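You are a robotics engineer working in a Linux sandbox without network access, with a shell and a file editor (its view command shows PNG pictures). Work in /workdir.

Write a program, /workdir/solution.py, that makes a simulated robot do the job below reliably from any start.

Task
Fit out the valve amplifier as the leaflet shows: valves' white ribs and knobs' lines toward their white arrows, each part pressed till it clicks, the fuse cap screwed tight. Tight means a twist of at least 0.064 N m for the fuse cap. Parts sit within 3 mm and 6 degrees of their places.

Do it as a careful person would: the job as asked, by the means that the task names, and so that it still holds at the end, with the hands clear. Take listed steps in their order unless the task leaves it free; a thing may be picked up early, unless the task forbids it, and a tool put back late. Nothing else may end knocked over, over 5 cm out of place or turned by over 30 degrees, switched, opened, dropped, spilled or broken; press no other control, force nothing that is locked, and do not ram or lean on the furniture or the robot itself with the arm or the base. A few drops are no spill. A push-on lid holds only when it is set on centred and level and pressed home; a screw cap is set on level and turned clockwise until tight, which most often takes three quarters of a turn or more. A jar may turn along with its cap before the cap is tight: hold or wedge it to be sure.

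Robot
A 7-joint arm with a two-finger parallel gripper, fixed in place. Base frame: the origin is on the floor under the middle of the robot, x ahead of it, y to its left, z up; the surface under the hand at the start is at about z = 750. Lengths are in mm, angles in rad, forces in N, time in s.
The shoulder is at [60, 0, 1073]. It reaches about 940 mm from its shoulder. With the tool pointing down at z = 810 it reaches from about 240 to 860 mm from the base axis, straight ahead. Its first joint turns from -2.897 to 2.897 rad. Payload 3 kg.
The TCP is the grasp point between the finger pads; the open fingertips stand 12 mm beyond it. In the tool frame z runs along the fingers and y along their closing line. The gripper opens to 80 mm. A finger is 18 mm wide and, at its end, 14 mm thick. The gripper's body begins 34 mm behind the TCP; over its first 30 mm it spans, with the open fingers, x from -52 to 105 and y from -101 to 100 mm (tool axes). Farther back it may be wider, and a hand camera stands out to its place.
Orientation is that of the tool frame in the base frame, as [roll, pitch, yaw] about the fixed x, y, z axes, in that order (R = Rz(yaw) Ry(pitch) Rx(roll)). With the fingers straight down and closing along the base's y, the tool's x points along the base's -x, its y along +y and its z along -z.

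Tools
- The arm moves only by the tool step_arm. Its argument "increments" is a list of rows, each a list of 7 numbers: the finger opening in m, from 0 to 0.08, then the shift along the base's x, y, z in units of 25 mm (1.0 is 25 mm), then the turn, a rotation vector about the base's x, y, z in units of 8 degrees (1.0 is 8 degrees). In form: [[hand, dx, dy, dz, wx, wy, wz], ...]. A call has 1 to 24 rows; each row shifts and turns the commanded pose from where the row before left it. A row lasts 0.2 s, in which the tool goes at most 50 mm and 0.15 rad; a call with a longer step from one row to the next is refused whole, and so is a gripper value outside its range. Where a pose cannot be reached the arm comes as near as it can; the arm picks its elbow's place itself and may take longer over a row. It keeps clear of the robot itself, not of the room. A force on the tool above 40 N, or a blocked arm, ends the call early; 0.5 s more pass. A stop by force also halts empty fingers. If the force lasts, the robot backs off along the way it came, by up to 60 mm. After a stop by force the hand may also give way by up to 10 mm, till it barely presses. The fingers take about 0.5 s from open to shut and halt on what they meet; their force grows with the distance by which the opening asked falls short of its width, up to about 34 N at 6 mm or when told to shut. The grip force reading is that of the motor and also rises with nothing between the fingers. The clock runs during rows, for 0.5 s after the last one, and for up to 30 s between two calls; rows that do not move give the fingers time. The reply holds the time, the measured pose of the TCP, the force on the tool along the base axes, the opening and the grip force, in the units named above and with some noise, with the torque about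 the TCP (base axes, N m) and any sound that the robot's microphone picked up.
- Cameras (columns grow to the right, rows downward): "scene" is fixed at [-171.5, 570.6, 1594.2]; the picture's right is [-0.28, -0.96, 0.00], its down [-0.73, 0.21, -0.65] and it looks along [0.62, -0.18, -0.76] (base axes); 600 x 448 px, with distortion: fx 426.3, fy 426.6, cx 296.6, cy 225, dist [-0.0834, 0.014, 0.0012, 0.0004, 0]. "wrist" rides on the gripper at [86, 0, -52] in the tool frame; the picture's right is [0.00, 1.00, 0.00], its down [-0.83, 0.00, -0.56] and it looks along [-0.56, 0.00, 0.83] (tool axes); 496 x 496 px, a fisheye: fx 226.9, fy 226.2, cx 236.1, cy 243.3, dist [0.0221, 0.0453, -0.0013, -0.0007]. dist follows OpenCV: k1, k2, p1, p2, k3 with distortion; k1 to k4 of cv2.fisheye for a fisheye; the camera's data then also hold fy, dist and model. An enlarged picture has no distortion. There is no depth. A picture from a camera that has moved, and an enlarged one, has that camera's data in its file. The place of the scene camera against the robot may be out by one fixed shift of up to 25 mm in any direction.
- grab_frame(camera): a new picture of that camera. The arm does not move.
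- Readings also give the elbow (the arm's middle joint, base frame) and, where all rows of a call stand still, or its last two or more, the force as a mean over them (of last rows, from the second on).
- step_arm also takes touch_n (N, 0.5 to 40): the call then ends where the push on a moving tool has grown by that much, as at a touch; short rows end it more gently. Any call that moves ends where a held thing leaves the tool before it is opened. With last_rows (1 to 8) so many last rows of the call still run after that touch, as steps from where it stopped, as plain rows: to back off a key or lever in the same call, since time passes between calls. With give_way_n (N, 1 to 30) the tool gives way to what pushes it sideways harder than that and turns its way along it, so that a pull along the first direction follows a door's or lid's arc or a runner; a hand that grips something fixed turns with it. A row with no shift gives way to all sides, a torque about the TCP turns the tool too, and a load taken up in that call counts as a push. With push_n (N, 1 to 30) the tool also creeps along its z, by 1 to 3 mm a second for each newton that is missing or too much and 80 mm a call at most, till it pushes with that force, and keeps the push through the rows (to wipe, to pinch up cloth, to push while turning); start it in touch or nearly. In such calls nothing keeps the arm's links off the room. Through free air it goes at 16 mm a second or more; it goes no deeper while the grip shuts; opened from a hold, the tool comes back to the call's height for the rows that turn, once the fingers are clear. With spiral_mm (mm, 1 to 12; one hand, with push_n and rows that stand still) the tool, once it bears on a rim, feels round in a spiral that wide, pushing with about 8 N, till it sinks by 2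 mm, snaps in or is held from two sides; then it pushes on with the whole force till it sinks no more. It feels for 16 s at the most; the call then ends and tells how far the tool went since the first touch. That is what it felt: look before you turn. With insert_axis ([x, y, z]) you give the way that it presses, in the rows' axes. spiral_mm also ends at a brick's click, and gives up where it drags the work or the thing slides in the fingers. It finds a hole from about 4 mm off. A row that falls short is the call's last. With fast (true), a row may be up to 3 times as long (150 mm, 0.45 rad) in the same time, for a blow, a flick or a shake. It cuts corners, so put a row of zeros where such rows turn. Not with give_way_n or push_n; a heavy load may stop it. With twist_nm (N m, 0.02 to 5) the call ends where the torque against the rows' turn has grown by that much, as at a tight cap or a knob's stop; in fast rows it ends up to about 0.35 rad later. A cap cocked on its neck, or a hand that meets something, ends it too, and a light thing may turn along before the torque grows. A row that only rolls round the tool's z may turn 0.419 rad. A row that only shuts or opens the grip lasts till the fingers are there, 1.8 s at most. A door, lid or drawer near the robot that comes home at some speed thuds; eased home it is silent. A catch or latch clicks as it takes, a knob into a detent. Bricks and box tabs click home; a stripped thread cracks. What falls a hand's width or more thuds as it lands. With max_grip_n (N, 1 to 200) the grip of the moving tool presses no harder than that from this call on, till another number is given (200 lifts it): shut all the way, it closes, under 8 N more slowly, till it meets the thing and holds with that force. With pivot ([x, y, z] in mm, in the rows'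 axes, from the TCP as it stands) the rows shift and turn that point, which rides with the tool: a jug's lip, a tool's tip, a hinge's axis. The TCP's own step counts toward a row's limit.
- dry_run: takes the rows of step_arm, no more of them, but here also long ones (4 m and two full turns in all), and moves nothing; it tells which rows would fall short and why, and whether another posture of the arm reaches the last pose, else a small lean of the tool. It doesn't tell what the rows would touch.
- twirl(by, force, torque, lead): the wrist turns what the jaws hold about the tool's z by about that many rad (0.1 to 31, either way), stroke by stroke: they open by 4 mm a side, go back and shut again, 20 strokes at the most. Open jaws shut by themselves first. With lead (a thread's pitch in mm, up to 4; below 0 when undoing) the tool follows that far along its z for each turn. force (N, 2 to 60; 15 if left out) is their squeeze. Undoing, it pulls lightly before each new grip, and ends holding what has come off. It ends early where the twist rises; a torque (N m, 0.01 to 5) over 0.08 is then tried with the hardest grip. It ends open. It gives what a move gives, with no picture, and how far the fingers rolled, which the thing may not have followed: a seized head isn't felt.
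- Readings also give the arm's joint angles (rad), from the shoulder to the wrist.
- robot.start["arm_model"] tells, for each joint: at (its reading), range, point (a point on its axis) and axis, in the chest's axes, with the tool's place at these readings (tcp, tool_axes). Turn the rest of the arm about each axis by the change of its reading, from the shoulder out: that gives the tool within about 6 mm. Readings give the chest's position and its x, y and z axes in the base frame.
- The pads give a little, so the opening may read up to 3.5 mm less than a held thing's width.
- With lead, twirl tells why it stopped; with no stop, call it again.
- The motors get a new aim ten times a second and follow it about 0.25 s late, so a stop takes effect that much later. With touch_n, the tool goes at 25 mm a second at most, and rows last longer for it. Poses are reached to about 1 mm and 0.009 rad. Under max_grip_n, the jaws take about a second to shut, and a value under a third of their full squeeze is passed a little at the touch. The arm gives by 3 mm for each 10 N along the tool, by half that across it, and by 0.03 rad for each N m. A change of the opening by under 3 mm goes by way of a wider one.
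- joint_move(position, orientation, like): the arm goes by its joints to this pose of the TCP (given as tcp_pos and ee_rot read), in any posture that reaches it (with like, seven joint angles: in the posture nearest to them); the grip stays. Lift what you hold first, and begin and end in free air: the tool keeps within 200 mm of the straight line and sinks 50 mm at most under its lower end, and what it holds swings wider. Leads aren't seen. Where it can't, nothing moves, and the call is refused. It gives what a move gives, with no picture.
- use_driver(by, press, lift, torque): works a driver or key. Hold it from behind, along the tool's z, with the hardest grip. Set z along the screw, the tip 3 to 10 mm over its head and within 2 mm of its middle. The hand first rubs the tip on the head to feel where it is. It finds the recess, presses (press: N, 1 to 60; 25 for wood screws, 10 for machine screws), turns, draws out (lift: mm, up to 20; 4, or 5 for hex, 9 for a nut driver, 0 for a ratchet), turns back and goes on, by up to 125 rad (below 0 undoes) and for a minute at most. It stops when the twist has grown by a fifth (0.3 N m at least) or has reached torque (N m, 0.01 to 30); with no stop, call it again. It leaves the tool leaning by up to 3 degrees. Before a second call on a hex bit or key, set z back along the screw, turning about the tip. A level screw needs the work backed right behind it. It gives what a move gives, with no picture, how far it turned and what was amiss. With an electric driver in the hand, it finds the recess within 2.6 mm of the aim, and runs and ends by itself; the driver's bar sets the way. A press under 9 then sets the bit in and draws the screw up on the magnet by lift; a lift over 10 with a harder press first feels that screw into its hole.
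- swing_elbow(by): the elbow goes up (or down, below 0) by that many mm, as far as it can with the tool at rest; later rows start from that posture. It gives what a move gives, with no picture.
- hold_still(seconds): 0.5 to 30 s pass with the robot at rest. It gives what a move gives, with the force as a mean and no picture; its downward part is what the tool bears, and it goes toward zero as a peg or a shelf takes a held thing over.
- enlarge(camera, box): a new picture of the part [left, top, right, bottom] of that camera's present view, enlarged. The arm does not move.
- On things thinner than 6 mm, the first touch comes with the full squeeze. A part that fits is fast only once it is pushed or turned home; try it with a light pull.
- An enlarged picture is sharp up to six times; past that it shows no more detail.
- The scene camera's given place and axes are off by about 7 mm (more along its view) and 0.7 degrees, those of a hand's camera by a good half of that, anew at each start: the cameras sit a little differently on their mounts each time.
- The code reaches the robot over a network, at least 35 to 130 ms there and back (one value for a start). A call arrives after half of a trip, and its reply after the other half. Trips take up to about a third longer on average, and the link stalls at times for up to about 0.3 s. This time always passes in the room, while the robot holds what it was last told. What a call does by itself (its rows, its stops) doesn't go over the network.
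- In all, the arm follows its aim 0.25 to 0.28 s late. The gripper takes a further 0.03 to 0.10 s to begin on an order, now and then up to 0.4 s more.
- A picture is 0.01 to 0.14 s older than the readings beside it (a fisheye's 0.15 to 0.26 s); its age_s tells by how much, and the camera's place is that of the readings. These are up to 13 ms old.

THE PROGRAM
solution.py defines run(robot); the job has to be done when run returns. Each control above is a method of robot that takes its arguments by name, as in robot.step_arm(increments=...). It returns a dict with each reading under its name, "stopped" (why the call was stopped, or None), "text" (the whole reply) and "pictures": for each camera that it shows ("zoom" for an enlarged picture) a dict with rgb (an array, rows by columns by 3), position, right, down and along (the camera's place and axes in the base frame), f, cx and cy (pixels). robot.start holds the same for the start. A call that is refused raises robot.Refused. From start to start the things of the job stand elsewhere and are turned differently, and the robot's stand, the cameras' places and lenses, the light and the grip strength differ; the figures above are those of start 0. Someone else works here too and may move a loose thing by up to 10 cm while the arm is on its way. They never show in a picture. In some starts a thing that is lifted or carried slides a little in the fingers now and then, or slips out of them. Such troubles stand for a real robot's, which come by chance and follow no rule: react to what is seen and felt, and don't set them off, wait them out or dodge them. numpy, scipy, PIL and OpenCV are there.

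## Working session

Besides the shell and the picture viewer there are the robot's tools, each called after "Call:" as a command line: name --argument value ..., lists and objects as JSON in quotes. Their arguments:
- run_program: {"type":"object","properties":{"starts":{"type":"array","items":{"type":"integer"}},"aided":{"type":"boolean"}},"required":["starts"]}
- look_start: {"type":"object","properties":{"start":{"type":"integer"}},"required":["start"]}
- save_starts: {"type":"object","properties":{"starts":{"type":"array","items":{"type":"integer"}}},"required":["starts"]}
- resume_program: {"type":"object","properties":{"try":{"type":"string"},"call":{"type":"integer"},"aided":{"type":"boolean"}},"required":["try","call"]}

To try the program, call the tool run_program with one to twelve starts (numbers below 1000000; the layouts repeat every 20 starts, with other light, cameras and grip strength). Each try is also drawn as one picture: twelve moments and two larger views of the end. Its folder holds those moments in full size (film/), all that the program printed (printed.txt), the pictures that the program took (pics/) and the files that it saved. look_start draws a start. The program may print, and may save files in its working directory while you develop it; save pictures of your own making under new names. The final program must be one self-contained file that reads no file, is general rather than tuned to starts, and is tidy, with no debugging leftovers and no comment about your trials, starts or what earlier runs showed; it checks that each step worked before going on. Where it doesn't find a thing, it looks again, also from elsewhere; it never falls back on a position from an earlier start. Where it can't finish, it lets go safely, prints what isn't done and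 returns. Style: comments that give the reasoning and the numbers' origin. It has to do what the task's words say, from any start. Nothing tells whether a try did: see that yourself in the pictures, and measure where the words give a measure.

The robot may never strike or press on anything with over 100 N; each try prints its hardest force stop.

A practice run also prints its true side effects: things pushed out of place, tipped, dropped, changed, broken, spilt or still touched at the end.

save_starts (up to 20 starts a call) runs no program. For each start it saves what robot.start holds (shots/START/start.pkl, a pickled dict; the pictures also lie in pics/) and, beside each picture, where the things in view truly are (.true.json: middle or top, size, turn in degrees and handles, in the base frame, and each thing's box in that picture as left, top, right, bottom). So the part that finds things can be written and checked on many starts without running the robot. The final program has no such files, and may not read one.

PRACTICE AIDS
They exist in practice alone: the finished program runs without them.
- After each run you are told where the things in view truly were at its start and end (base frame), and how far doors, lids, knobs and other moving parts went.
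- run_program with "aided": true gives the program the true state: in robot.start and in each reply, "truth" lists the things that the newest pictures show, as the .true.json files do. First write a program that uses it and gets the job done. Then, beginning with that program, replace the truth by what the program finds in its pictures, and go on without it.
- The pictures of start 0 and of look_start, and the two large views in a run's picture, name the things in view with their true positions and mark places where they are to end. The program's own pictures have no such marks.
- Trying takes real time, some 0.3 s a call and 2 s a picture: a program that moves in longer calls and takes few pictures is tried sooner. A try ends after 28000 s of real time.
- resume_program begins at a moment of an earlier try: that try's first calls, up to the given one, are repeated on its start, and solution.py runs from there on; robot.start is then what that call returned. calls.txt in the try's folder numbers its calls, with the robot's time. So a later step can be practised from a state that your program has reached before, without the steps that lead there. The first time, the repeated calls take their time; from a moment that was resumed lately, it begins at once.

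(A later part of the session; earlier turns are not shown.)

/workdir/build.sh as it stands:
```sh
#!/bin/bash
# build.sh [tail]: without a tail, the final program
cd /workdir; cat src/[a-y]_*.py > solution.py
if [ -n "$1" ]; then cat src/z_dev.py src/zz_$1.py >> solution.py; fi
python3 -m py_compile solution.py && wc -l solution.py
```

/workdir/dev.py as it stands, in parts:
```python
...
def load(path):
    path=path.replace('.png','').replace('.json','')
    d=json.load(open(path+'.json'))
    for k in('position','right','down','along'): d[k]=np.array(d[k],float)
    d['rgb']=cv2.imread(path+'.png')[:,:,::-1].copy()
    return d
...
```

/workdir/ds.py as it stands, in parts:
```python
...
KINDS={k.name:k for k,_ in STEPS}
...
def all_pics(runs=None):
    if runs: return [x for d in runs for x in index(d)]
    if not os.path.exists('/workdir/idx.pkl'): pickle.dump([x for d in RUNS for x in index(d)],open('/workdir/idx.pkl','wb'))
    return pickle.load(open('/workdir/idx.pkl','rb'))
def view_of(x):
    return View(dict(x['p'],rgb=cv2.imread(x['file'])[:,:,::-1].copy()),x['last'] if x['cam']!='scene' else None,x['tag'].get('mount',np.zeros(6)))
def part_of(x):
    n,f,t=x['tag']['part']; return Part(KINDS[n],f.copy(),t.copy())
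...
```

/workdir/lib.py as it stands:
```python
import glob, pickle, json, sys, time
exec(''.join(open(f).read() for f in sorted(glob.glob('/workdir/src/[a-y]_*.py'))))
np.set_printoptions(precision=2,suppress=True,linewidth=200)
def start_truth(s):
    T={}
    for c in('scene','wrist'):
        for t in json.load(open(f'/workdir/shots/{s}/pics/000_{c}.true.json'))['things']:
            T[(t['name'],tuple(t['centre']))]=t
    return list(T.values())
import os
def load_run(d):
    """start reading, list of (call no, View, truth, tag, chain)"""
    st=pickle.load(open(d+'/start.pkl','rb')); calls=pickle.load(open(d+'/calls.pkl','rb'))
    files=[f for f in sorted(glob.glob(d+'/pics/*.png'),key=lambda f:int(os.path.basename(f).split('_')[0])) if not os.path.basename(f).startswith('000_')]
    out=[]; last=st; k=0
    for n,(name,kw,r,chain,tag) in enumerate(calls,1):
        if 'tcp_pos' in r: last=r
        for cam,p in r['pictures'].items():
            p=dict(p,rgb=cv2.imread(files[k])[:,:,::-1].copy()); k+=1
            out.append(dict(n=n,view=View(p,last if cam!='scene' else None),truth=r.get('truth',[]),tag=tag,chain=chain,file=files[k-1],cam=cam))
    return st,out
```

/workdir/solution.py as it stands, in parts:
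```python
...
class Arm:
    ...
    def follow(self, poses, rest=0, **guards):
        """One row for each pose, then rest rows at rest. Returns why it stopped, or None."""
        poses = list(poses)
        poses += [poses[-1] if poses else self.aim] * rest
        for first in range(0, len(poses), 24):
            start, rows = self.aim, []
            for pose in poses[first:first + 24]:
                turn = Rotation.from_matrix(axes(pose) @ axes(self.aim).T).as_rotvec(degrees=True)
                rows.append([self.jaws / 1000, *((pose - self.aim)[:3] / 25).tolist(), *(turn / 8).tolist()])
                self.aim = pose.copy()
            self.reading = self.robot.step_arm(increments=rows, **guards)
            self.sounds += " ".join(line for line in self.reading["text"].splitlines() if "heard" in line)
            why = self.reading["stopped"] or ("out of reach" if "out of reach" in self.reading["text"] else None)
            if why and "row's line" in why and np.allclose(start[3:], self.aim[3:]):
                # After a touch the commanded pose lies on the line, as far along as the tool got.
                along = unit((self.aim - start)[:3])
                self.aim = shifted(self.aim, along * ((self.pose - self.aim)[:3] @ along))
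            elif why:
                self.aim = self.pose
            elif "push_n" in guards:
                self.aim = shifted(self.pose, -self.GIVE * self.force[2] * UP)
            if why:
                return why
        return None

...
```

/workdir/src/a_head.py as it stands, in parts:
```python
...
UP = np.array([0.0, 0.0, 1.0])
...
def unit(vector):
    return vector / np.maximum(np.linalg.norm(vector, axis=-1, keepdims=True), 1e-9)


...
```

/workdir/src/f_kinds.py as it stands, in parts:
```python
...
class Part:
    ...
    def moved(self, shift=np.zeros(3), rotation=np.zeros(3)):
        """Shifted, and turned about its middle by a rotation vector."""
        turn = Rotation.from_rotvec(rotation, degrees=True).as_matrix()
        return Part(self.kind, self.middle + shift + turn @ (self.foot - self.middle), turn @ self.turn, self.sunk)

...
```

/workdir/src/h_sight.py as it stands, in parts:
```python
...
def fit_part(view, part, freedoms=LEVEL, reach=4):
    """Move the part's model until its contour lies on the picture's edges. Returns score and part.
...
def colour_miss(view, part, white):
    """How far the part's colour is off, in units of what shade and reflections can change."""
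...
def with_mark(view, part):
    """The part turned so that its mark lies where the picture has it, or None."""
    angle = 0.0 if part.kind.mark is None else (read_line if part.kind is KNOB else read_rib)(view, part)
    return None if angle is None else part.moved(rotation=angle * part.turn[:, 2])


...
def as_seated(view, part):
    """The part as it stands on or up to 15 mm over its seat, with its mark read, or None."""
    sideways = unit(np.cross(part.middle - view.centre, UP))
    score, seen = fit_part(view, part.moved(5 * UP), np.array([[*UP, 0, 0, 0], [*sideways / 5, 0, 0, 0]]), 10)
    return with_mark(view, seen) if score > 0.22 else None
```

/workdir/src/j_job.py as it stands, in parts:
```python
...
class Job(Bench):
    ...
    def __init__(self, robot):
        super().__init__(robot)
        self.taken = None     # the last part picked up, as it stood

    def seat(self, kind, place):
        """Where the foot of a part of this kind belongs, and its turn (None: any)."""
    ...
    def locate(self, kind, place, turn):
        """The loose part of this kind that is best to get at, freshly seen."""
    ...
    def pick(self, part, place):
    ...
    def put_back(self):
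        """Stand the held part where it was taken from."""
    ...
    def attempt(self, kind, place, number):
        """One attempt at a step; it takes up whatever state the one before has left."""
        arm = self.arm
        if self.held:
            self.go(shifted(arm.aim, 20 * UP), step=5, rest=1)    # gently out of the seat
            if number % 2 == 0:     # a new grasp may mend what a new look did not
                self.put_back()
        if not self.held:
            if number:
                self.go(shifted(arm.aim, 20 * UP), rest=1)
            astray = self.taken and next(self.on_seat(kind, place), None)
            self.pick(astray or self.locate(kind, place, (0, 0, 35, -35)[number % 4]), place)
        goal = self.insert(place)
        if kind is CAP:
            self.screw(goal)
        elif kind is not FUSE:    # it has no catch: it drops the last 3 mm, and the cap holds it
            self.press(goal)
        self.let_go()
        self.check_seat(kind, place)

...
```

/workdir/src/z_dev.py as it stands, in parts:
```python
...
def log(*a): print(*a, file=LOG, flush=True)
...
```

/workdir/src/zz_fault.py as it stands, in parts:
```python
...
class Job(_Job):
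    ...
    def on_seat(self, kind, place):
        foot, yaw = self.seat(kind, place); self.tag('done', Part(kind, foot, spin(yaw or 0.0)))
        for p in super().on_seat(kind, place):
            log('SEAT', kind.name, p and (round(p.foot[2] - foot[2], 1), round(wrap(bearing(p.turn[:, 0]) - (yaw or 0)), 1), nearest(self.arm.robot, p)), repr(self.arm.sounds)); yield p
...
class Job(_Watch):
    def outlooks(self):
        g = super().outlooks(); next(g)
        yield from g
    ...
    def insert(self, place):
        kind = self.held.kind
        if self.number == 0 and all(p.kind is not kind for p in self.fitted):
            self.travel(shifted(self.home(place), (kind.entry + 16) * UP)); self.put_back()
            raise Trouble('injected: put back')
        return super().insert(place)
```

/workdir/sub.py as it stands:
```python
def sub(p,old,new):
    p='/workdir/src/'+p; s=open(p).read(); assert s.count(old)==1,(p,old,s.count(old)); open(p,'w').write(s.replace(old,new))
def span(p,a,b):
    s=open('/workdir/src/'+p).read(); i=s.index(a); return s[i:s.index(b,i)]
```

Call:
run_program --starts '[134,141,149]' --aided true

```text
start 134: the program ran to its end; ended at 108 s after 85 calls; force stops 0; side effects: none; picture: runs/026_start134/film.png
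truly, at the start (base frame, mm): amplifier chassis middle [569.0, 353.0, 805.0], turned -46.0 degrees; fuse middle [315.0, 438.0, 772.0], turned -39.0 degrees; rectifier valve middle [813.0, 196.0, 807.0], turned -14.0 degrees; output valve middle [762.0, 235.0, 801.0], turned -59.0 degrees; output valve middle [863.0, 155.0, 801.0], turned -4.0 degrees; preamp valve middle [772.0, 145.0, 790.0], turned -69.0 degrees; preamp valve middle [732.0, 95.0, 790.0], turned -24.0 degrees; valve shield middle [723.0, 185.0, 809.0], turned -39.0 degrees; capacitor middle [683.0, 135.0, 798.0], turned -39.0 degrees; valve shield middle [823.0, 106.0, 809.0], turned -39.0 degrees; capacitor middle [783.0, 56.0, 798.0], turned -39.0 degrees; pointer knob middle [248.0, 556.0, 766.0], turned -9.0 degrees; pointer knob middle [282.0, 529.0, 766.0], turned -64.0 degrees; pointer knob middle [317.0, 501.0, 766.0], turned -29.0 degrees; pointer knob middle [351.0, 474.0, 766.0], turned -84.0 degrees; lamp jewel middle [225.0, 510.0, 766.0], turned -39.0 degrees
truly, at the end (base frame, mm): amplifier chassis middle [569.0, 353.0, 805.0], turned -46.0 degrees; fuse middle [315.0, 438.0, 772.0], turned -35.0 degrees; rectifier valve middle [813.0, 196.0, 807.0], turned -14.0 degrees; output valve middle [762.0, 235.0, 801.0], turned -59.0 degrees; output valve middle [863.0, 155.0, 801.0], turned -4.0 degrees; preamp valve middle [772.0, 145.0, 790.0], turned -69.0 degrees; preamp valve middle [732.0, 95.0, 790.0], turned -24.0 degrees; valve shield middle [723.0, 185.0, 809.0], turned -39.0 degrees; capacitor middle [683.0, 135.0, 798.0], turned -39.0 degrees; valve shield middle [823.0, 106.0, 809.0], turned -39.0 degrees; capacitor middle [783.0, 56.0, 798.0], turned -39.0 degrees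; pointer knob middle [248.0, 556.0, 766.0], turned -9.0 degrees; pointer knob middle [282.0, 529.0, 766.0], turned -64.0 degrees; pointer knob middle [317.0, 501.0, 766.0], turned -29.0 degrees; pointer knob middle [351.0, 474.0, 766.0], turned -84.0 degrees; lamp jewel middle [225.0, 510.0, 766.0], turned -39.0 degrees
fuse, attempt 1: injected: put back
fuse, attempt 2: the hand has no room to take the fuse
fuse, attempt 3: the hand has no room to take the fuse
fuse, attempt 4: the fuse is no longer where it was
fuse, attempt 5: the fuse is no longer where it was
fuse, attempt 6: the fuse is no longer where it was
Stopped: the fuse could not be fitted
Not fitted: fuse, lamp jewel, fuse cap, pointer knob, pointer knob, pointer knob, pointer knob, capacitor, capacitor, preamp valve, preamp valve, valve shield, valve shield, rectifier valve, output valve, output valve

start 141: the program ran to its end; ended at 123 s after 93 calls; force stops 0; side effects: none; picture: runs/026_start141/film.png
truly, at the start (base frame, mm): amplifier chassis middle [612.0, 398.0, 805.0], turned -46.0 degrees; fuse middle [336.0, 419.0, 772.0], turned -45.0 degrees; rectifier valve middle [814.0, 168.0, 807.0], turned -1.0 degrees; output valve middle [756.0, 196.0, 801.0], turned -46.0 degrees; output valve middle [871.0, 139.0, 801.0], turned 9.0 degrees; preamp valve middle [785.0, 110.0, 790.0], turned -56.0 degrees; preamp valve middle [757.0, 53.0, 790.0], turned -11.0 degrees; valve shield middle [728.0, 139.0, 809.0], turned -26.0 degrees; capacitor middle [700.0, 82.0, 798.0], turned -26.0 degrees; valve shield middle [843.0, 82.0, 809.0], turned -26.0 degrees; capacitor middle [814.0, 25.0, 798.0], turned -26.0 degrees; pointer knob middle [282.0, 544.0, 766.0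], turned -15.0 degrees; pointer knob middle [313.0, 513.0, 766.0], turned -70.0 degrees; pointer knob middle [344.0, 482.0, 766.0], turned -35.0 degrees; pointer knob middle [376.0, 451.0, 766.0], turned -90.0 degrees; lamp jewel middle [254.0, 500.0, 766.0], turned -45.0 degrees
truly, at the end (base frame, mm): amplifier chassis middle [612.0, 398.0, 805.0], turned -46.0 degrees; fuse middle [336.0, 419.0, 772.0], turned -44.0 degrees; rectifier valve middle [814.0, 168.0, 807.0], turned -1.0 degrees; output valve middle [756.0, 196.0, 801.0], turned -46.0 degrees; output valve middle [871.0, 139.0, 801.0], turned 9.0 degrees; preamp valve middle [785.0, 110.0, 790.0], turned -56.0 degrees; preamp valve middle [757.0, 53.0, 790.0], turned -11.0 degrees; valve shield middle [728.0, 139.0, 809.0], turned -26.0 degrees; capacitor middle [700.0, 82.0, 798.0], turned -26.0 degrees; valve shield middle [843.0, 82.0, 809.0], turned -26.0 degrees; capacitor middle [814.0, 25.0, 798.0], turned -26.0 degrees; pointer knob middle [282.0, 544.0, 766.0], turned -15.0 degrees; pointer knob middle [313.0, 513.0, 766.0], turned -70.0 degrees; pointer knob middle [344.0, 482.0, 766.0], turned -35.0 degrees; pointer knob middle [375.0, 451.0, 766.0], turned -90.0 degrees; lamp jewel middle [254.0, 501.0, 766.0], turned -45.0 degrees
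fuse, attempt 1: injected: put back
fuse, attempt 2: the fuse is no longer where it was
fuse, attempt 3: the fuse is no longer where it was
fuse, attempt 4: the fuse is no longer where it was
fuse, attempt 5: the fuse is no longer where it was
fuse, attempt 6: the fuse is no longer where it was
Stopped: the fuse could not be fitted
Not fitted: fuse, lamp jewel, fuse cap, pointer knob, pointer knob, pointer knob, pointer knob, capacitor, capacitor, preamp valve, preamp valve, valve shield, valve shield, rectifier valve, output valve, output valve

start 149: the program ran to its end; ended at 131 s after 102 calls; force stops 0; side effects: none; picture: runs/026_start149/film.png
truly, at the start (base frame, mm): amplifier chassis middle [554.0, 362.0, 805.0], turned -51.0 degrees; fuse middle [310.0, 456.0, 772.0], turned -40.0 degrees; rectifier valve middle [804.0, 158.0, 807.0], turned -20.0 degrees; output valve middle [758.0, 203.0, 801.0], turned -65.0 degrees; output valve middle [849.0, 113.0, 801.0], turned -10.0 degrees; preamp valve middle [758.0, 113.0, 790.0], turned -75.0 degrees; preamp valve middle [714.0, 67.0, 790.0], turned -30.0 degrees; valve shield middle [714.0, 158.0, 809.0], turned -45.0 degrees; capacitor middle [668.0, 113.0, 798.0], turned -45.0 degrees; valve shield middle [804.0, 68.0, 809.0], turned -45.0 degrees; capacitor middle [759.0, 23.0, 798.0], turned -45.0 degrees; pointer knob middle [246.0, 576.0, 766.0], turned -10.0 degrees; pointer knob middle [280.0, 547.0, 766.0], turned -65.0 degrees; pointer knob middle [313.0, 519.0, 766.0], turned -30.0 degrees; pointer knob middle [347.0, 490.0, 766.0], turned -85.0 degrees; lamp jewel middle [222.0, 531.0, 766.0], turned -40.0 degrees
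truly, at the end (base frame, mm): amplifier chassis middle [554.0, 362.0, 805.0], turned -51.0 degrees; fuse middle [310.0, 457.0, 772.0], turned -40.0 degrees; rectifier valve middle [804.0, 158.0, 807.0], turned -20.0 degrees; output valve middle [758.0, 203.0, 801.0], turned -65.0 degrees; output valve middle [849.0, 113.0, 801.0], turned -10.0 degrees; preamp valve middle [758.0, 113.0, 790.0], turned -75.0 degrees; preamp valve middle [714.0, 67.0, 790.0], turned -30.0 degrees; valve shield middle [714.0, 158.0, 809.0], turned -45.0 degrees; capacitor middle [668.0, 113.0, 798.0], turned -45.0 degrees; valve shield middle [804.0, 68.0, 809.0], turned -45.0 degrees; capacitor middle [759.0, 23.0, 798.0], turned -45.0 degrees; pointer knob middle [246.0, 576.0, 766.0], turned -10.0 degrees; pointer knob middle [280.0, 548.0, 766.0], turned -65.0 degrees; pointer knob middle [313.0, 519.0, 766.0], turned -30.0 degrees; pointer knob middle [347.0, 491.0, 766.0], turned -85.0 degrees; lamp jewel middle [222.0, 531.0, 766.0], turned -40.0 degrees
fuse, attempt 1: injected: put back
fuse, attempt 2: the fuse is no longer where it was
fuse, attempt 3: the fuse is no longer where it was
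fuse, attempt 4: the fuse is no longer where it was
fuse, attempt 5: the fuse is no longer where it was
fuse, attempt 6: the fuse is no longer where it was
Stopped: the fuse could not be fitted
Not fitted: fuse, lamp jewel, fuse cap, pointer knob, pointer knob, pointer knob, pointer knob, capacitor, capacitor, preamp valve, preamp valve, valve shield, valve shield, rectifier valve, output valve, output valve
```

```bash
cd /workdir && grep -a 'SEAT\|TROUBLE\|^CAL' runs/026_start141/x.txt | cut -c1-150 | head -8; python3 - <<'E'
s=open('/workdir/src/zz_fault.py').read()
s=s.replace("""self.put_back()
            raise""","""self.put_back()
            log('EMPTY'); self.empty = True; list(self.on_seat(kind, place)); self.empty = False; self.taken = None
            raise""")
s=s.replace("""    def outlooks(self):
""","""    empty = False
    def tag(self, what, part=None, **more): super().tag('empty' if self.empty else what, part, **more)
    def outlooks(self):
""")
open('/workdir/src/zz_fault.py','w').write(s)
E
./build.sh fault
```

```text
CAL True Frame(origin=array([611.67, 397.7 , 750.  ]), yaw=np.float64(-46.07505036063816)) [ 1.14 -1.    8.14] [ 0.17 -0.17  0.44] Frame(origin=array(
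!!TROUBLE injected: put back
SEAT fuse (np.float64(-4.0), np.float64(0.0), 'err [139.87  31.75  43.96] tilt 0 yaw 0.0 !!OFF') ''
!!TROUBLE the fuse is no longer where it was
SEAT fuse (np.float64(-3.2), np.float64(0.0), 'err [136.61  33.06  44.84] tilt 0 yaw 0.0 !!OFF') ''
!!TROUBLE the fuse is no longer where it was
SEAT fuse (np.float64(-4.3), np.float64(0.0), 'err [139.81  31.74  43.75] tilt 0 yaw 0.0 !!OFF') ''
!!TROUBLE the fuse is no longer where it was
1645 solution.py
```

Call:
run_program --starts '[134,141,149,155]' --aided true

```text
start 134: the program ran to its end; ended at 1046 s after 817 calls; force stops 0; side effects: none; picture: runs/027_start134/film.png
truly, at the start (base frame, mm): amplifier chassis middle [569.0, 353.0, 805.0], turned -46.0 degrees; fuse middle [315.0, 438.0, 772.0], turned -39.0 degrees; rectifier valve middle [813.0, 196.0, 807.0], turned -14.0 degrees; output valve middle [762.0, 235.0, 801.0], turned -59.0 degrees; output valve middle [863.0, 155.0, 801.0], turned -4.0 degrees; preamp valve middle [772.0, 145.0, 790.0], turned -69.0 degrees; preamp valve middle [732.0, 95.0, 790.0], turned -24.0 degrees; valve shield middle [723.0, 185.0, 809.0], turned -39.0 degrees; capacitor middle [683.0, 135.0, 798.0], turned -39.0 degrees; valve shield middle [823.0, 106.0, 809.0], turned -39.0 degrees; capacitor middle [783.0, 56.0, 798.0], turned -39.0 degrees; pointer knob middle [248.0, 556.0, 766.0], turned -9.0 degrees; pointer knob middle [282.0, 529.0, 766.0], turned -64.0 degrees; pointer knob middle [317.0, 501.0, 766.0], turned -29.0 degrees; pointer knob middle [351.0, 474.0, 766.0], turned -84.0 degrees; lamp jewel middle [225.0, 510.0, 766.0], turned -39.0 degrees
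truly, at the end (base frame, mm): amplifier chassis middle [569.0, 353.0, 805.0], turned -45.0 degrees; rectifier valve middle [476.0, 441.0, 857.0], turned -46.0 degrees; output valve middle [520.0, 395.0, 851.0], turned -46.0 degrees; output valve middle [861.0, 155.0, 801.0], turned -6.0 degrees; valve shield middle [656.0, 259.0, 843.0], turned -103.0 degrees; capacitor middle [583.0, 415.0, 833.0], turned -49.0 degrees; valve shield middle [611.0, 304.0, 843.0], turned -39.0 degrees; capacitor middle [631.0, 366.0, 833.0], turned -15.0 degrees; pointer knob middle [501.0, 334.0, 817.0], turned -45.0 degrees; pointer knob middle [577.0, 257.0, 817.0], turned -46.0 degrees; pointer knob middle [615.0, 219.0, 817.0], turned -46.0 degrees; pointer knob middle [539.0, 296.0, 817.0], turned -46.0 degrees; lamp jewel middle [463.0, 372.0, 818.0], turned -103.0 degrees; fuse cap middle [430.0, 407.0, 830.0], turned -26.0 degrees; valve stand middle [773.0, 146.0, 760.0], turned -39.0 degrees; song book middle [1025.0, 269.0, 757.0], turned -50.0 degrees
fuse, attempt 1: injected: put back
lamp jewel, attempt 1: injected: put back
lamp jewel, attempt 2: the lamp jewel is no longer where it was
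fuse cap, attempt 1: injected: put back
pointer knob, attempt 1: injected: put back
capacitor, attempt 1: injected: put back
preamp valve, attempt 1: injected: put back
valve shield, attempt 1: injected: put back
rectifier valve, attempt 1: injected: put back
output valve, attempt 1: injected: put back
output valve, attempt 1: injected: no click
output valve, attempt 2: injected: no click
output valve, attempt 3: injected: no click
output valve, attempt 4: injected: no click
output valve, attempt 5: injected: no click
output valve, attempt 6: injected: no click
Stopped: the output valve could not be fitted
Not fitted: output valve

start 141: the program ran to its end; ended at 1064 s after 810 calls; force stops 0; side effects: none; picture: runs/027_start141/film.png
truly, at the start (base frame, mm): amplifier chassis middle [612.0, 398.0, 805.0], turned -46.0 degrees; fuse middle [336.0, 419.0, 772.0], turned -45.0 degrees; rectifier valve middle [814.0, 168.0, 807.0], turned -1.0 degrees; output valve middle [756.0, 196.0, 801.0], turned -46.0 degrees; output valve middle [871.0, 139.0, 801.0], turned 9.0 degrees; preamp valve middle [785.0, 110.0, 790.0], turned -56.0 degrees; preamp valve middle [757.0, 53.0, 790.0], turned -11.0 degrees; valve shield middle [728.0, 139.0, 809.0], turned -26.0 degrees; capacitor middle [700.0, 82.0, 798.0], turned -26.0 degrees; valve shield middle [843.0, 82.0, 809.0], turned -26.0 degrees; capacitor middle [814.0, 25.0, 798.0], turned -26.0 degrees; pointer knob middle [282.0, 544.0, 766.0], turned -15.0 degrees; pointer knob middle [313.0, 513.0, 766.0], turned -70.0 degrees; pointer knob middle [344.0, 482.0, 766.0], turned -35.0 degrees; pointer knob middle [376.0, 451.0, 766.0], turned -90.0 degrees; lamp jewel middle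 [254.0, 500.0, 766.0], turned -45.0 degrees
truly, at the end (base frame, mm): amplifier chassis middle [611.0, 397.0, 805.0], turned -46.0 degrees; rectifier valve middle [519.0, 486.0, 857.0], turned -46.0 degrees; output valve middle [563.0, 440.0, 851.0], turned -48.0 degrees; output valve middle [871.0, 138.0, 801.0], turned 13.0 degrees; valve shield middle [698.0, 303.0, 843.0], turned -56.0 degrees; capacitor middle [627.0, 459.0, 833.0], turned -66.0 degrees; valve shield middle [653.0, 349.0, 843.0], turned -26.0 degrees; capacitor middle [674.0, 410.0, 833.0], turned -27.0 degrees; pointer knob middle [582.0, 340.0, 817.0], turned -46.0 degrees; pointer knob middle [657.0, 263.0, 817.0], turned -46.0 degrees; pointer knob middle [619.0, 302.0, 817.0], turned -46.0 degrees; pointer knob middle [544.0, 379.0, 817.0], turned -46.0 degrees; lamp jewel middle [506.0, 418.0, 818.0], turned -16.0 degrees; fuse cap middle [473.0, 452.0, 830.0], turned -32.0 degrees; valve stand middle [786.0, 111.0, 760.0], turned -26.0 degrees; song book middle [1025.0, 269.0, 757.0], turned -50.0 degrees
fuse, attempt 1: injected: put back
lamp jewel, attempt 1: injected: put back
fuse cap, attempt 1: injected: put back
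pointer knob, attempt 1: injected: put back
capacitor, attempt 1: injected: put back
preamp valve, attempt 1: injected: put back
valve shield, attempt 1: injected: put back
rectifier valve, attempt 1: injected: put back
output valve, attempt 1: injected: put back
output valve, attempt 1: injected: no click
output valve, attempt 2: injected: no click
output valve, attempt 3: injected: no click
output valve, attempt 4: injected: no click
output valve, attempt 5: injected: no click
output valve, attempt 6: injected: no click
Stopped: the output valve could not be fitted
Not fitted: output valve

start 149: the program ran to its end; ended at 1138 s after 828 calls; force stops 0; side effects: none; picture: runs/027_start149/film.png
truly, at the start (base frame, mm): amplifier chassis middle [554.0, 362.0, 805.0], turned -51.0 degrees; fuse middle [310.0, 456.0, 772.0], turned -40.0 degrees; rectifier valve middle [804.0, 158.0, 807.0], turned -20.0 degrees; output valve middle [758.0, 203.0, 801.0], turned -65.0 degrees; output valve middle [849.0, 113.0, 801.0], turned -10.0 degrees; preamp valve middle [758.0, 113.0, 790.0], turned -75.0 degrees; preamp valve middle [714.0, 67.0, 790.0], turned -30.0 degrees; valve shield middle [714.0, 158.0, 809.0], turned -45.0 degrees; capacitor middle [668.0, 113.0, 798.0], turned -45.0 degrees; valve shield middle [804.0, 68.0, 809.0], turned -45.0 degrees; capacitor middle [759.0, 23.0, 798.0], turned -45.0 degrees; pointer knob middle [246.0, 576.0, 766.0], turned -10.0 degrees; pointer knob middle [280.0, 547.0, 766.0], turned -65.0 degrees; pointer knob middle [313.0, 519.0, 766.0], turned -30.0 degrees; pointer knob middle [347.0, 490.0, 766.0], turned -85.0 degrees; lamp jewel middle [222.0, 531.0, 766.0], turned -40.0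 degrees
truly, at the end (base frame, mm): amplifier chassis middle [554.0, 362.0, 805.0], turned -51.0 degrees; rectifier valve middle [471.0, 459.0, 857.0], turned -52.0 degrees; output valve middle [511.0, 408.0, 851.0], turned -51.0 degrees; output valve middle [802.0, 101.0, 785.0], turned 114.0 degrees; valve shield middle [592.0, 309.0, 843.0], turned -46.0 degrees; capacitor middle [575.0, 422.0, 833.0], turned -85.0 degrees; valve shield middle [632.0, 260.0, 843.0], turned -6.0 degrees; capacitor middle [618.0, 369.0, 833.0], turned -44.0 degrees; pointer knob middle [520.0, 308.0, 817.0], turned -51.0 degrees; pointer knob middle [486.0, 350.0, 817.0], turned -52.0 degrees; pointer knob middle [588.0, 224.0, 817.0], turned -51.0 degrees; pointer knob middle [554.0, 266.0, 817.0], turned -51.0 degrees; lamp jewel middle [452.0, 392.0, 818.0], turned -62.0 degrees; fuse cap middle [421.0, 429.0, 830.0], turned -31.0 degrees; valve stand middle [759.0, 113.0, 760.0], turned -45.0 degrees
fuse, attempt 1: injected: put back
lamp jewel, attempt 1: injected: put back
fuse cap, attempt 1: injected: put back
pointer knob, attempt 1: injected: put back
capacitor, attempt 1: injected: put back
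preamp valve, attempt 1: injected: put back
valve shield, attempt 1: injected: put back
rectifier valve, attempt 1: the rectifier valve has left the fingers
output valve, attempt 1: injected: put back
output valve, attempt 1: injected: no click
output valve, attempt 2: injected: no click
output valve, attempt 3: injected: no click
output valve, attempt 4: injected: no click
output valve, attempt 5: the output valve has left the fingers
output valve, attempt 6: no output valve is to be seen
Stopped: the output valve could not be fitted
Not fitted: output valve

start 155: the program ran to its end; ended at 1022 s after 793 calls; force stops 0; side effects: none; picture: runs/027_start155/film.png
truly, at the start (base frame, mm): amplifier chassis middle [567.0, 359.0, 805.0], turned -39.0 degrees; fuse middle [324.0, 422.0, 772.0], turned -48.0 degrees; rectifier valve middle [844.0, 154.0, 807.0], turned -34.0 degrees; output valve middle [811.0, 208.0, 801.0], turned -79.0 degrees; output valve middle [877.0, 98.0, 801.0], turned -24.0 degrees; preamp valve middle [789.0, 121.0, 790.0], turned -89.0 degrees; preamp valve middle [734.0, 87.0, 790.0], turned -44.0 degrees; valve shield middle [756.0, 175.0, 809.0], turned -59.0 degrees; capacitor middle [702.0, 142.0, 798.0], turned -59.0 degrees; valve shield middle [822.0, 66.0, 809.0], turned -59.0 degrees; capacitor middle [768.0, 33.0, 798.0], turned -59.0 degrees; pointer knob middle [278.0, 549.0, 766.0], turned -18.0 degrees; pointer knob middle [307.0, 516.0, 766.0], turned -73.0 degrees; pointer knob middle [336.0, 483.0, 766.0], turned -38.0 degrees; pointer knob middle [365.0, 450.0, 766.0], turned -93.0 degrees; lamp jewel middle [248.0, 508.0, 766.0], turned -48.0 degrees
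truly, at the end (base frame, mm): amplifier chassis middle [566.0, 359.0, 805.0], turned -39.0 degrees; rectifier valve middle [464.0, 436.0, 857.0], turned -40.0 degrees; output valve middle [514.0, 395.0, 851.0], turned -38.0 degrees; output valve middle [877.0, 97.0, 801.0], turned -26.0 degrees; preamp valve middle [613.0, 315.0, 841.0], turned -39.0 degrees; valve shield middle [614.0, 315.0, 843.0], turned -59.0 degrees; capacitor middle [574.0, 422.0, 833.0], turned -99.0 degrees; valve shield middle [663.0, 275.0, 843.0], turned -99.0 degrees; capacitor middle [627.0, 379.0, 833.0], turned -59.0 degrees; pointer knob middle [501.0, 333.0, 817.0], turned -39.0 degrees; pointer knob middle [585.0, 265.0, 817.0], turned -39.0 degrees; pointer knob middle [627.0, 231.0, 817.0], turned -39.0 degrees; pointer knob middle [543.0, 299.0, 817.0], turned -39.0 degrees; lamp jewel middle [459.0, 367.0, 818.0], turned -67.0 degrees; fuse cap middle [422.0, 397.0, 830.0], turned -34.0 degrees; valve stand middle [789.0, 121.0, 760.0], turned -59.0 degrees
fuse, attempt 1: injected: put back
lamp jewel, attempt 1: injected: put back
fuse cap, attempt 1: injected: put back
pointer knob, attempt 1: injected: put back
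capacitor, attempt 1: injected: put back
preamp valve, attempt 1: injected: put back
valve shield, attempt 1: injected: put back
rectifier valve, attempt 1: injected: put back
output valve, attempt 1: injected: put back
output valve, attempt 1: injected: no click
output valve, attempt 2: injected: no click
output valve, attempt 3: injected: no click
output valve, attempt 4: injected: no click
output valve, attempt 5: injected: no click
output valve, attempt 6: injected: no click
Stopped: the output valve could not be fitted
Not fitted: output valve
```

```bash
cd /workdir; n=$(grep -a -n 'output valve has left' runs/027_start149/x.txt | cut -d: -f1); sed -n "$((n-34)),$((n+1))p" runs/027_start149/x.txt | cut -c1-170; echo; n=$(grep -a -n 'rectifier valve has left' runs/027_start149/x.txt | cut -d: -f1); sed -n "$((n-4)),$((n+1))p" runs/027_start149/x.txt | cut -c1-170
cat > e1.py <<'E'
from ds import *
if not os.path.exists('idx4.pkl'): pickle.dump(all_pics(sorted(glob.glob('runs/027*'))),open('idx4.pkl','wb'))
P4=pickle.load(open('idx4.pkl','rb')); P3=pickle.load(open('idx3.pkl','rb'))+pickle.load(open('idx2.pkl','rb'))
def ev(x):
    v=view_of(x); p=part_of(x); p.sunk=p.kind.sinks; side=unit(np.cross(p.middle-v.centre,UP))
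    sc,q=fit_part(v,p.moved(5*UP),np.array([[*UP,0,0,0],[*side/5,0,0,0]]),10)
    return [sc,q.foot[2]-p.foot[2],min(colour_miss(v,q,x['tag']['white']),9),with_mark(v,q) is not None]
if __name__=='__main__':
  for name in KINDS:
    E=np.array([ev(x) for x in P4 if x['what']=='empty' and x['cam']=='zoom' and x['tag']['part'][0]==name])
    D=np.array([ev(x) for x in [x for x in P3 if x['what']=='done' and x['cam']=='zoom' and x['tag']['part'][0]==name][-30:]])
    hit=E[(E[:,0]>0.22)&(E[:,3]>0)]
    print(f'{name:16s} empty',len(E),np.sort(E[:,0])[-3:],'hits',len(hit),hit[:,:3].round(1).tolist()[:7],'| done',np.sort(D[:,0])[:3],np.percentile(D[:,1],[0,100]),np.sort(D[:,2])[-3:],flush=True)
E
python3 e1.py
```

```text
724 993.6 settle<travel<insert 1 [552.5 359.6 911.7  37.5   7.7   0.3] F [ 0.  -0.1 -0.2] o 27.8 
HAND output valve err [ 0.12  0.61 -0.3 ] tilt 0 yaw -0.7 ->  yaw -0.8 
727 995.5 move<go<insert 3 [552.3 359.3 897.   37.5   7.7   0.3] F [-0.4  0.  -0.5] o 27.8 
728 997.1 move<insert<insert 5 [551.9 359.4 884.2  37.5   7.7   0.3] F [ 0.2 -0.2 -0.6] o 27.8 
!!TROUBLE injected: no click
!!truth [([511.0, 408.0, 851.0], 0), ([551.0, 359.0, 854.0], 0)]
STEP output valve [ 0. -4.] 4
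731 999.0 move<go<attempt 5 [551.3 359.6 904.2  37.5   7.8   0.2] F [-0.1 -0.4 -0.8] o 27.8 
732 1003.3 move<go<travel 18 [848.8 112.6 853.8  76.6   8.1   0. ] F [-0.5  0.2 -0.4] o 27.8 
733 1004.1 settle<travel<put_back 1 [848.8 112.6 853.8  76.6   8.1   0. ] F [-0.  -0.2 -0.5] o 27.8 
734 1005.1 move<trim<put_back 2 [848.8 112.5 852.7  76.6   8.1   0. ] F [ 0.5  0.  -0.7] o 27.8 
735 1006.2 move<trim<put_back 2 [849.6 112.2 852.5  76.6   8.1   0.1] F [-0.1  0.6 -0.6] o 27.8 
736 1008.3 move<put_back<attempt 7 [849.8 112.4 831.   76.6   8.1   0.1] F [-0.1  1.2  2.8] o 27.8 
737 1009.7 grip<let_go<put_back 2 [849.7 112.6 829.8  77.1   8.1   0.1] F [-0.1  0.   0.9] o 37.0 
738 1011.2 move<go<let_go 4 [850.8 112.4 868.8  77.1   8.1   0.1] F [-0.  -0.1  0.1] o 37.0 
739 1012.2 move<go<attempt 2 [850.5 112.4 889.1  77.1   8.1   0.1] F [-0.1 -0.4 -0.3] o 37.0 
741 1015.9 move<go<travel 14 [519.7 332.  951.1  38.6  -0.1  -0. ] F [ 0.3 -0.2 -0.7] o 37.0 
742 1016.7 settle<travel<look_from 1 [519.9 331.7 951.2  38.5  -0.1  -0. ] F [-0.4 -0.3  0. ] o 37.0 
744 1019.1 move<go<travel 7 [540.7 319.  950.9  73.6  -0.2   0.2] F [ 1.2 -0.7 -0.1] o 37.0 
745 1020.0 settle<travel<look_from 1 [540.7 319.1 951.   73.5  -0.2   0.2] F [0.3 0.2 0. ] o 37.0 
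747 1023.0 move<go<travel 11 [510.  356.3 950.9   3.5   0.1   0. ] F [-0.8 -0.3 -0.1] o 37.0 
748 1023.9 settle<travel<look_from 1 [510.  356.3 950.9   3.5   0.1   0. ] F [0.3 0.3 0.3] o 37.0 
PLAN output valve 2.4 [849.57 112.32 832.    77.95   8.     0.  ] err [-0.43  0.32  0.  ] tilt 0 yaw -0.1 0.0s
750 1027.4 move<go<travel 13 [832.1  97.5 938.1  38.4  -0.2  -0.1] F [-0.5  0.2 -0.3] o 37.0 
751 1028.2 settle<travel<look_from 1 [832.1  97.7 938.3  38.4  -0.2  -0.1] F [ 0.2  0.  -0.1] o 37.0 
NOTE 110 1 loose 1 1.7s
PLAN output valve 2.4 [849.33 112.81 832.    81.     8.     0.  ] err [-0.67  0.81  0.  ] tilt 0 yaw 3.0 0.0s
753 1031.4 move<go<travel 11 [850.1 113.1 873.2  80.7   7.7   0. ] F [-0.3  0.5  0.4] o 37.0 
754 1032.2 settle<travel<hover 1 [850.  113.2 873.3  80.7   7.7   0. ] F [ 0.1  0.  -0. ] o 37.0 
PLAN output valve 2.4 [850.16 111.22 832.    76.41   8.     0.  ] err [ 0.16 -0.78  0.  ] tilt 0 yaw -1.6 0.0s
756 1034.9 move<go<pick 6 [850.2 110.9 831.9  76.2   7.7   0. ] F [ 0.1  0.5 -0.6] o 37.0 
757 1036.4 grip<pick<attempt 2 [850.4 111.  831.8  75.9   7.7  -0. ] F [-0.3  0.3  0.2] o 27.9 
758 1038.0 move<go<pick 5 [850.8 112.4 856.7  75.9   7.7  -0. ] F [0.1 0.2 0.1] o 27.9 
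759 1040.0 move<go<travel 18 [816.3 145.3 975.3  71.3   8.1   0.2] F [-0.1  2.4  0.5] o 0.0 ['stopped in row 7: the held thing left the tool; the commanded pose is now th
!!TROUBLE the output valve has left the fingers
!!truth [([511.0, 408.0, 851.0], 0), ([802.0, 101.0, 785.0], 91)]

PLAN rectifier valve 0.0 [803.94 158.34 851.5   70.34   0.     0.  ] err [-0.06  0.34  0.  ] tilt 0 yaw 0.3 0.0s
564 780.2 move<go<pick 5 [803.9 158.  851.5  70.1   0.5   0. ] F [ 0.1 -0.2  0.3] o 36.8 
565 781.6 grip<pick<attempt 2 [803.9 158.  851.3  70.1   0.5   0. ] F [ 0.  -0.   0.1] o 26.5 
566 784.0 move<go<pick 5 [804.3 157.5 876.4  70.2   0.5   0. ] F [ 0.1  0.1 -0.2] o 0.1 ['stopped in row 5: the held thing left the tool; the commanded pose is now the me
!!TROUBLE the rectifier valve has left the fingers
!!truth [([803.0, 158.0, 807.0], 0)]
fuse             empty 16 [0.28 0.28 0.28] hits 5 [[0.3, -6.3, 2.6], [0.2, -4.7, 2.0], [0.2, -4.3, 2.0], [0.3, -4.4, 2.2], [0.3, -4.4, 1.9]] | done [0.51 0.53 0.54] [-3.22  0.44] [1.73 1.76 1.8 ]
lamp jewel       empty 16 [0.11 0.11 0.13] hits 0 [] | done [0.37 0.39 0.39] [-2.8   0.19] [0.86 0.93 1.  ]
fuse cap         empty 16 [0.14 0.15 0.15] hits 0 [] | done [0.39 0.4  0.4 ] [-5.99 -3.27] [1.31 1.32 1.48]
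pointer knob     empty 16 [0.08 0.08 0.08] hits 0 [] | done [0.33 0.34 0.34] [-2.21  0.59] [0.49 0.64 1.37]
capacitor        empty 16 [0.09 0.09 0.1 ] hits 0 [] | done [0.49 0.5  0.54] [-1.26  1.24] [0.56 0.6  0.6 ]
preamp valve     empty 16 [0.13 0.25 0.28] hits 0 [] | done [0.41 0.41 0.42] [-1.85  1.05] [1.83 1.89 1.89]
valve shield     empty 16 [0.11 0.2  0.3 ] hits 1 [[0.3, -3.2, 9.0]] | done [0.05 0.11 0.11] [-3.8  13.48] [1.14 2.17 4.35]
rectifier valve  empty 12 [0.1  0.15 0.26] hits 0 [] | done [0.37 0.37 0.38] [-2.12  0.87] [1.01 1.03 1.04]
output valve     empty 16 [0.13 0.15 0.32] hits 0 [] | done [0.43 0.44 0.45] [-2.55  0.42] [0.95 1.01 1.19]
```

```bash
cd /workdir && python3 - <<'E'
from sub import *
sub('h_sight.py','''    return with_mark(view, seen) if score > 0.22 else None
''','''    # A bare seat can score 0.3 and a part hardly under 0.35; a mark that shows is proof of its own.
    return with_mark(view, seen) if score > (0.33 if part.kind.mark is None else 0.22) else None
''')
sub('j_job.py','''        self.taken = None     # the last part picked up, as it stood
''','''        self.taken = None     # the last part picked up, as it stood
        self.misled = False   # a part seemed to be on its seat but could not be taken from there
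''')
sub('j_job.py',span('j_job.py','            astray = self.taken and','        goal = self.insert'),'''            # A part that was let go or lost may be on its seat, and must come off that first.
            astray = next(self.on_seat(kind, place), None) if self.taken and not self.misled else None
            self.misled = astray is not None
            self.pick(astray or self.locate(kind, place, (0, 0, 35, -35)[number % 4]), place)
            self.misled = False
''')
from ds import *
C=pickle.load(open('runs/027_start149/calls.pkl','rb'))
print(C[758][2]['text'][:900]); print(np.round(C[758][1]['increments'][:8],2))
E
./build.sh; python3 -m pyflakes solution.py 2>&1 | head; awk 'length>120' solution.py; python3 - <<'E'
import ast,re
s=open('/workdir/solution.py').read(); t=ast.parse(s)
names=[n.name for n in ast.walk(t) if isinstance(n,(ast.FunctionDef,ast.ClassDef))]+[x.id for n in t.body if isinstance(n,ast.Assign) for a in n.targets for x in ast.walk(a) if isinstance(x,ast.Name)]+[a.name for n in t.body if isinstance(n,ast.ImportFrom) for a in n.names]
print('unused:',[n for n in set(names) if len(re.findall(r'\b'+n+r'\b',s))<2])
print([l for l in s.splitlines() if re.search(r'\b(trial|run \d|start \d|truth|debug|TODO|open\()',l)])
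E
```

```text
t: 1040.0
tcp_pos: [816.3, 145.3, 975.3]
ee_rot: [3.138, 0.141, -1.897]
contact_force: [-0.1, 2.4, 0.5]
wrist_torque: [-0.2, -0.01, 0.0]
opening: 0.0
gripper_force: 0.0
joint angles: [0.175, 0.785, -0.017, 1.159, 0.154, 1.14, -1.143]
elbow: [334.9, 47.9, 1237.3]
joints allow a turn about the tool's z of: [3.491, -2.618]
chest position: [-0.0, 0.4, 1073.0]
chest axes: [[1.0, 0.0002, 0.0001], [-0.0002, 1.0, -0.0003], [-0.0001, 0.0003, 1.0]]
stopped in row 7: the held thing left the tool; the commanded pose is now the measured one
[[ 0.    0.    0.    1.58  0.    0.    0.  ]
 [ 0.    0.    0.    1.58  0.    0.    0.  ]
 [ 0.    0.    0.    1.05  0.    0.    0.  ]
 [ 0.    0.   -0.    0.53  0.    0.    0.  ]
 [ 0.   -1.33  1.1   0.   -0.    0.   -0.53]
 [ 0.   -1.33  1.1   0.   -0.    0.   -0.53]
 [ 0.   -1.33  1.1   0.   -0.    0.   -0.53]
 [ 0.   -1.33  1.1   0.   -0.    0.   -0.53]]
1552 solution.py
python3.13: No module named pyflakes
unused: ['run']
['        frame, trial = unpack(values)', '            view.remount(trial)']
```

```bash
cd /workdir && sed -i 's/frame, trial = unpack(values)/frame, mounted = unpack(values)/; s/view.remount(trial)/view.remount(mounted)/' src/d_chassis.py && ./build.sh && cp solution.py final_v1.py
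```

```text
1552 solution.py
```

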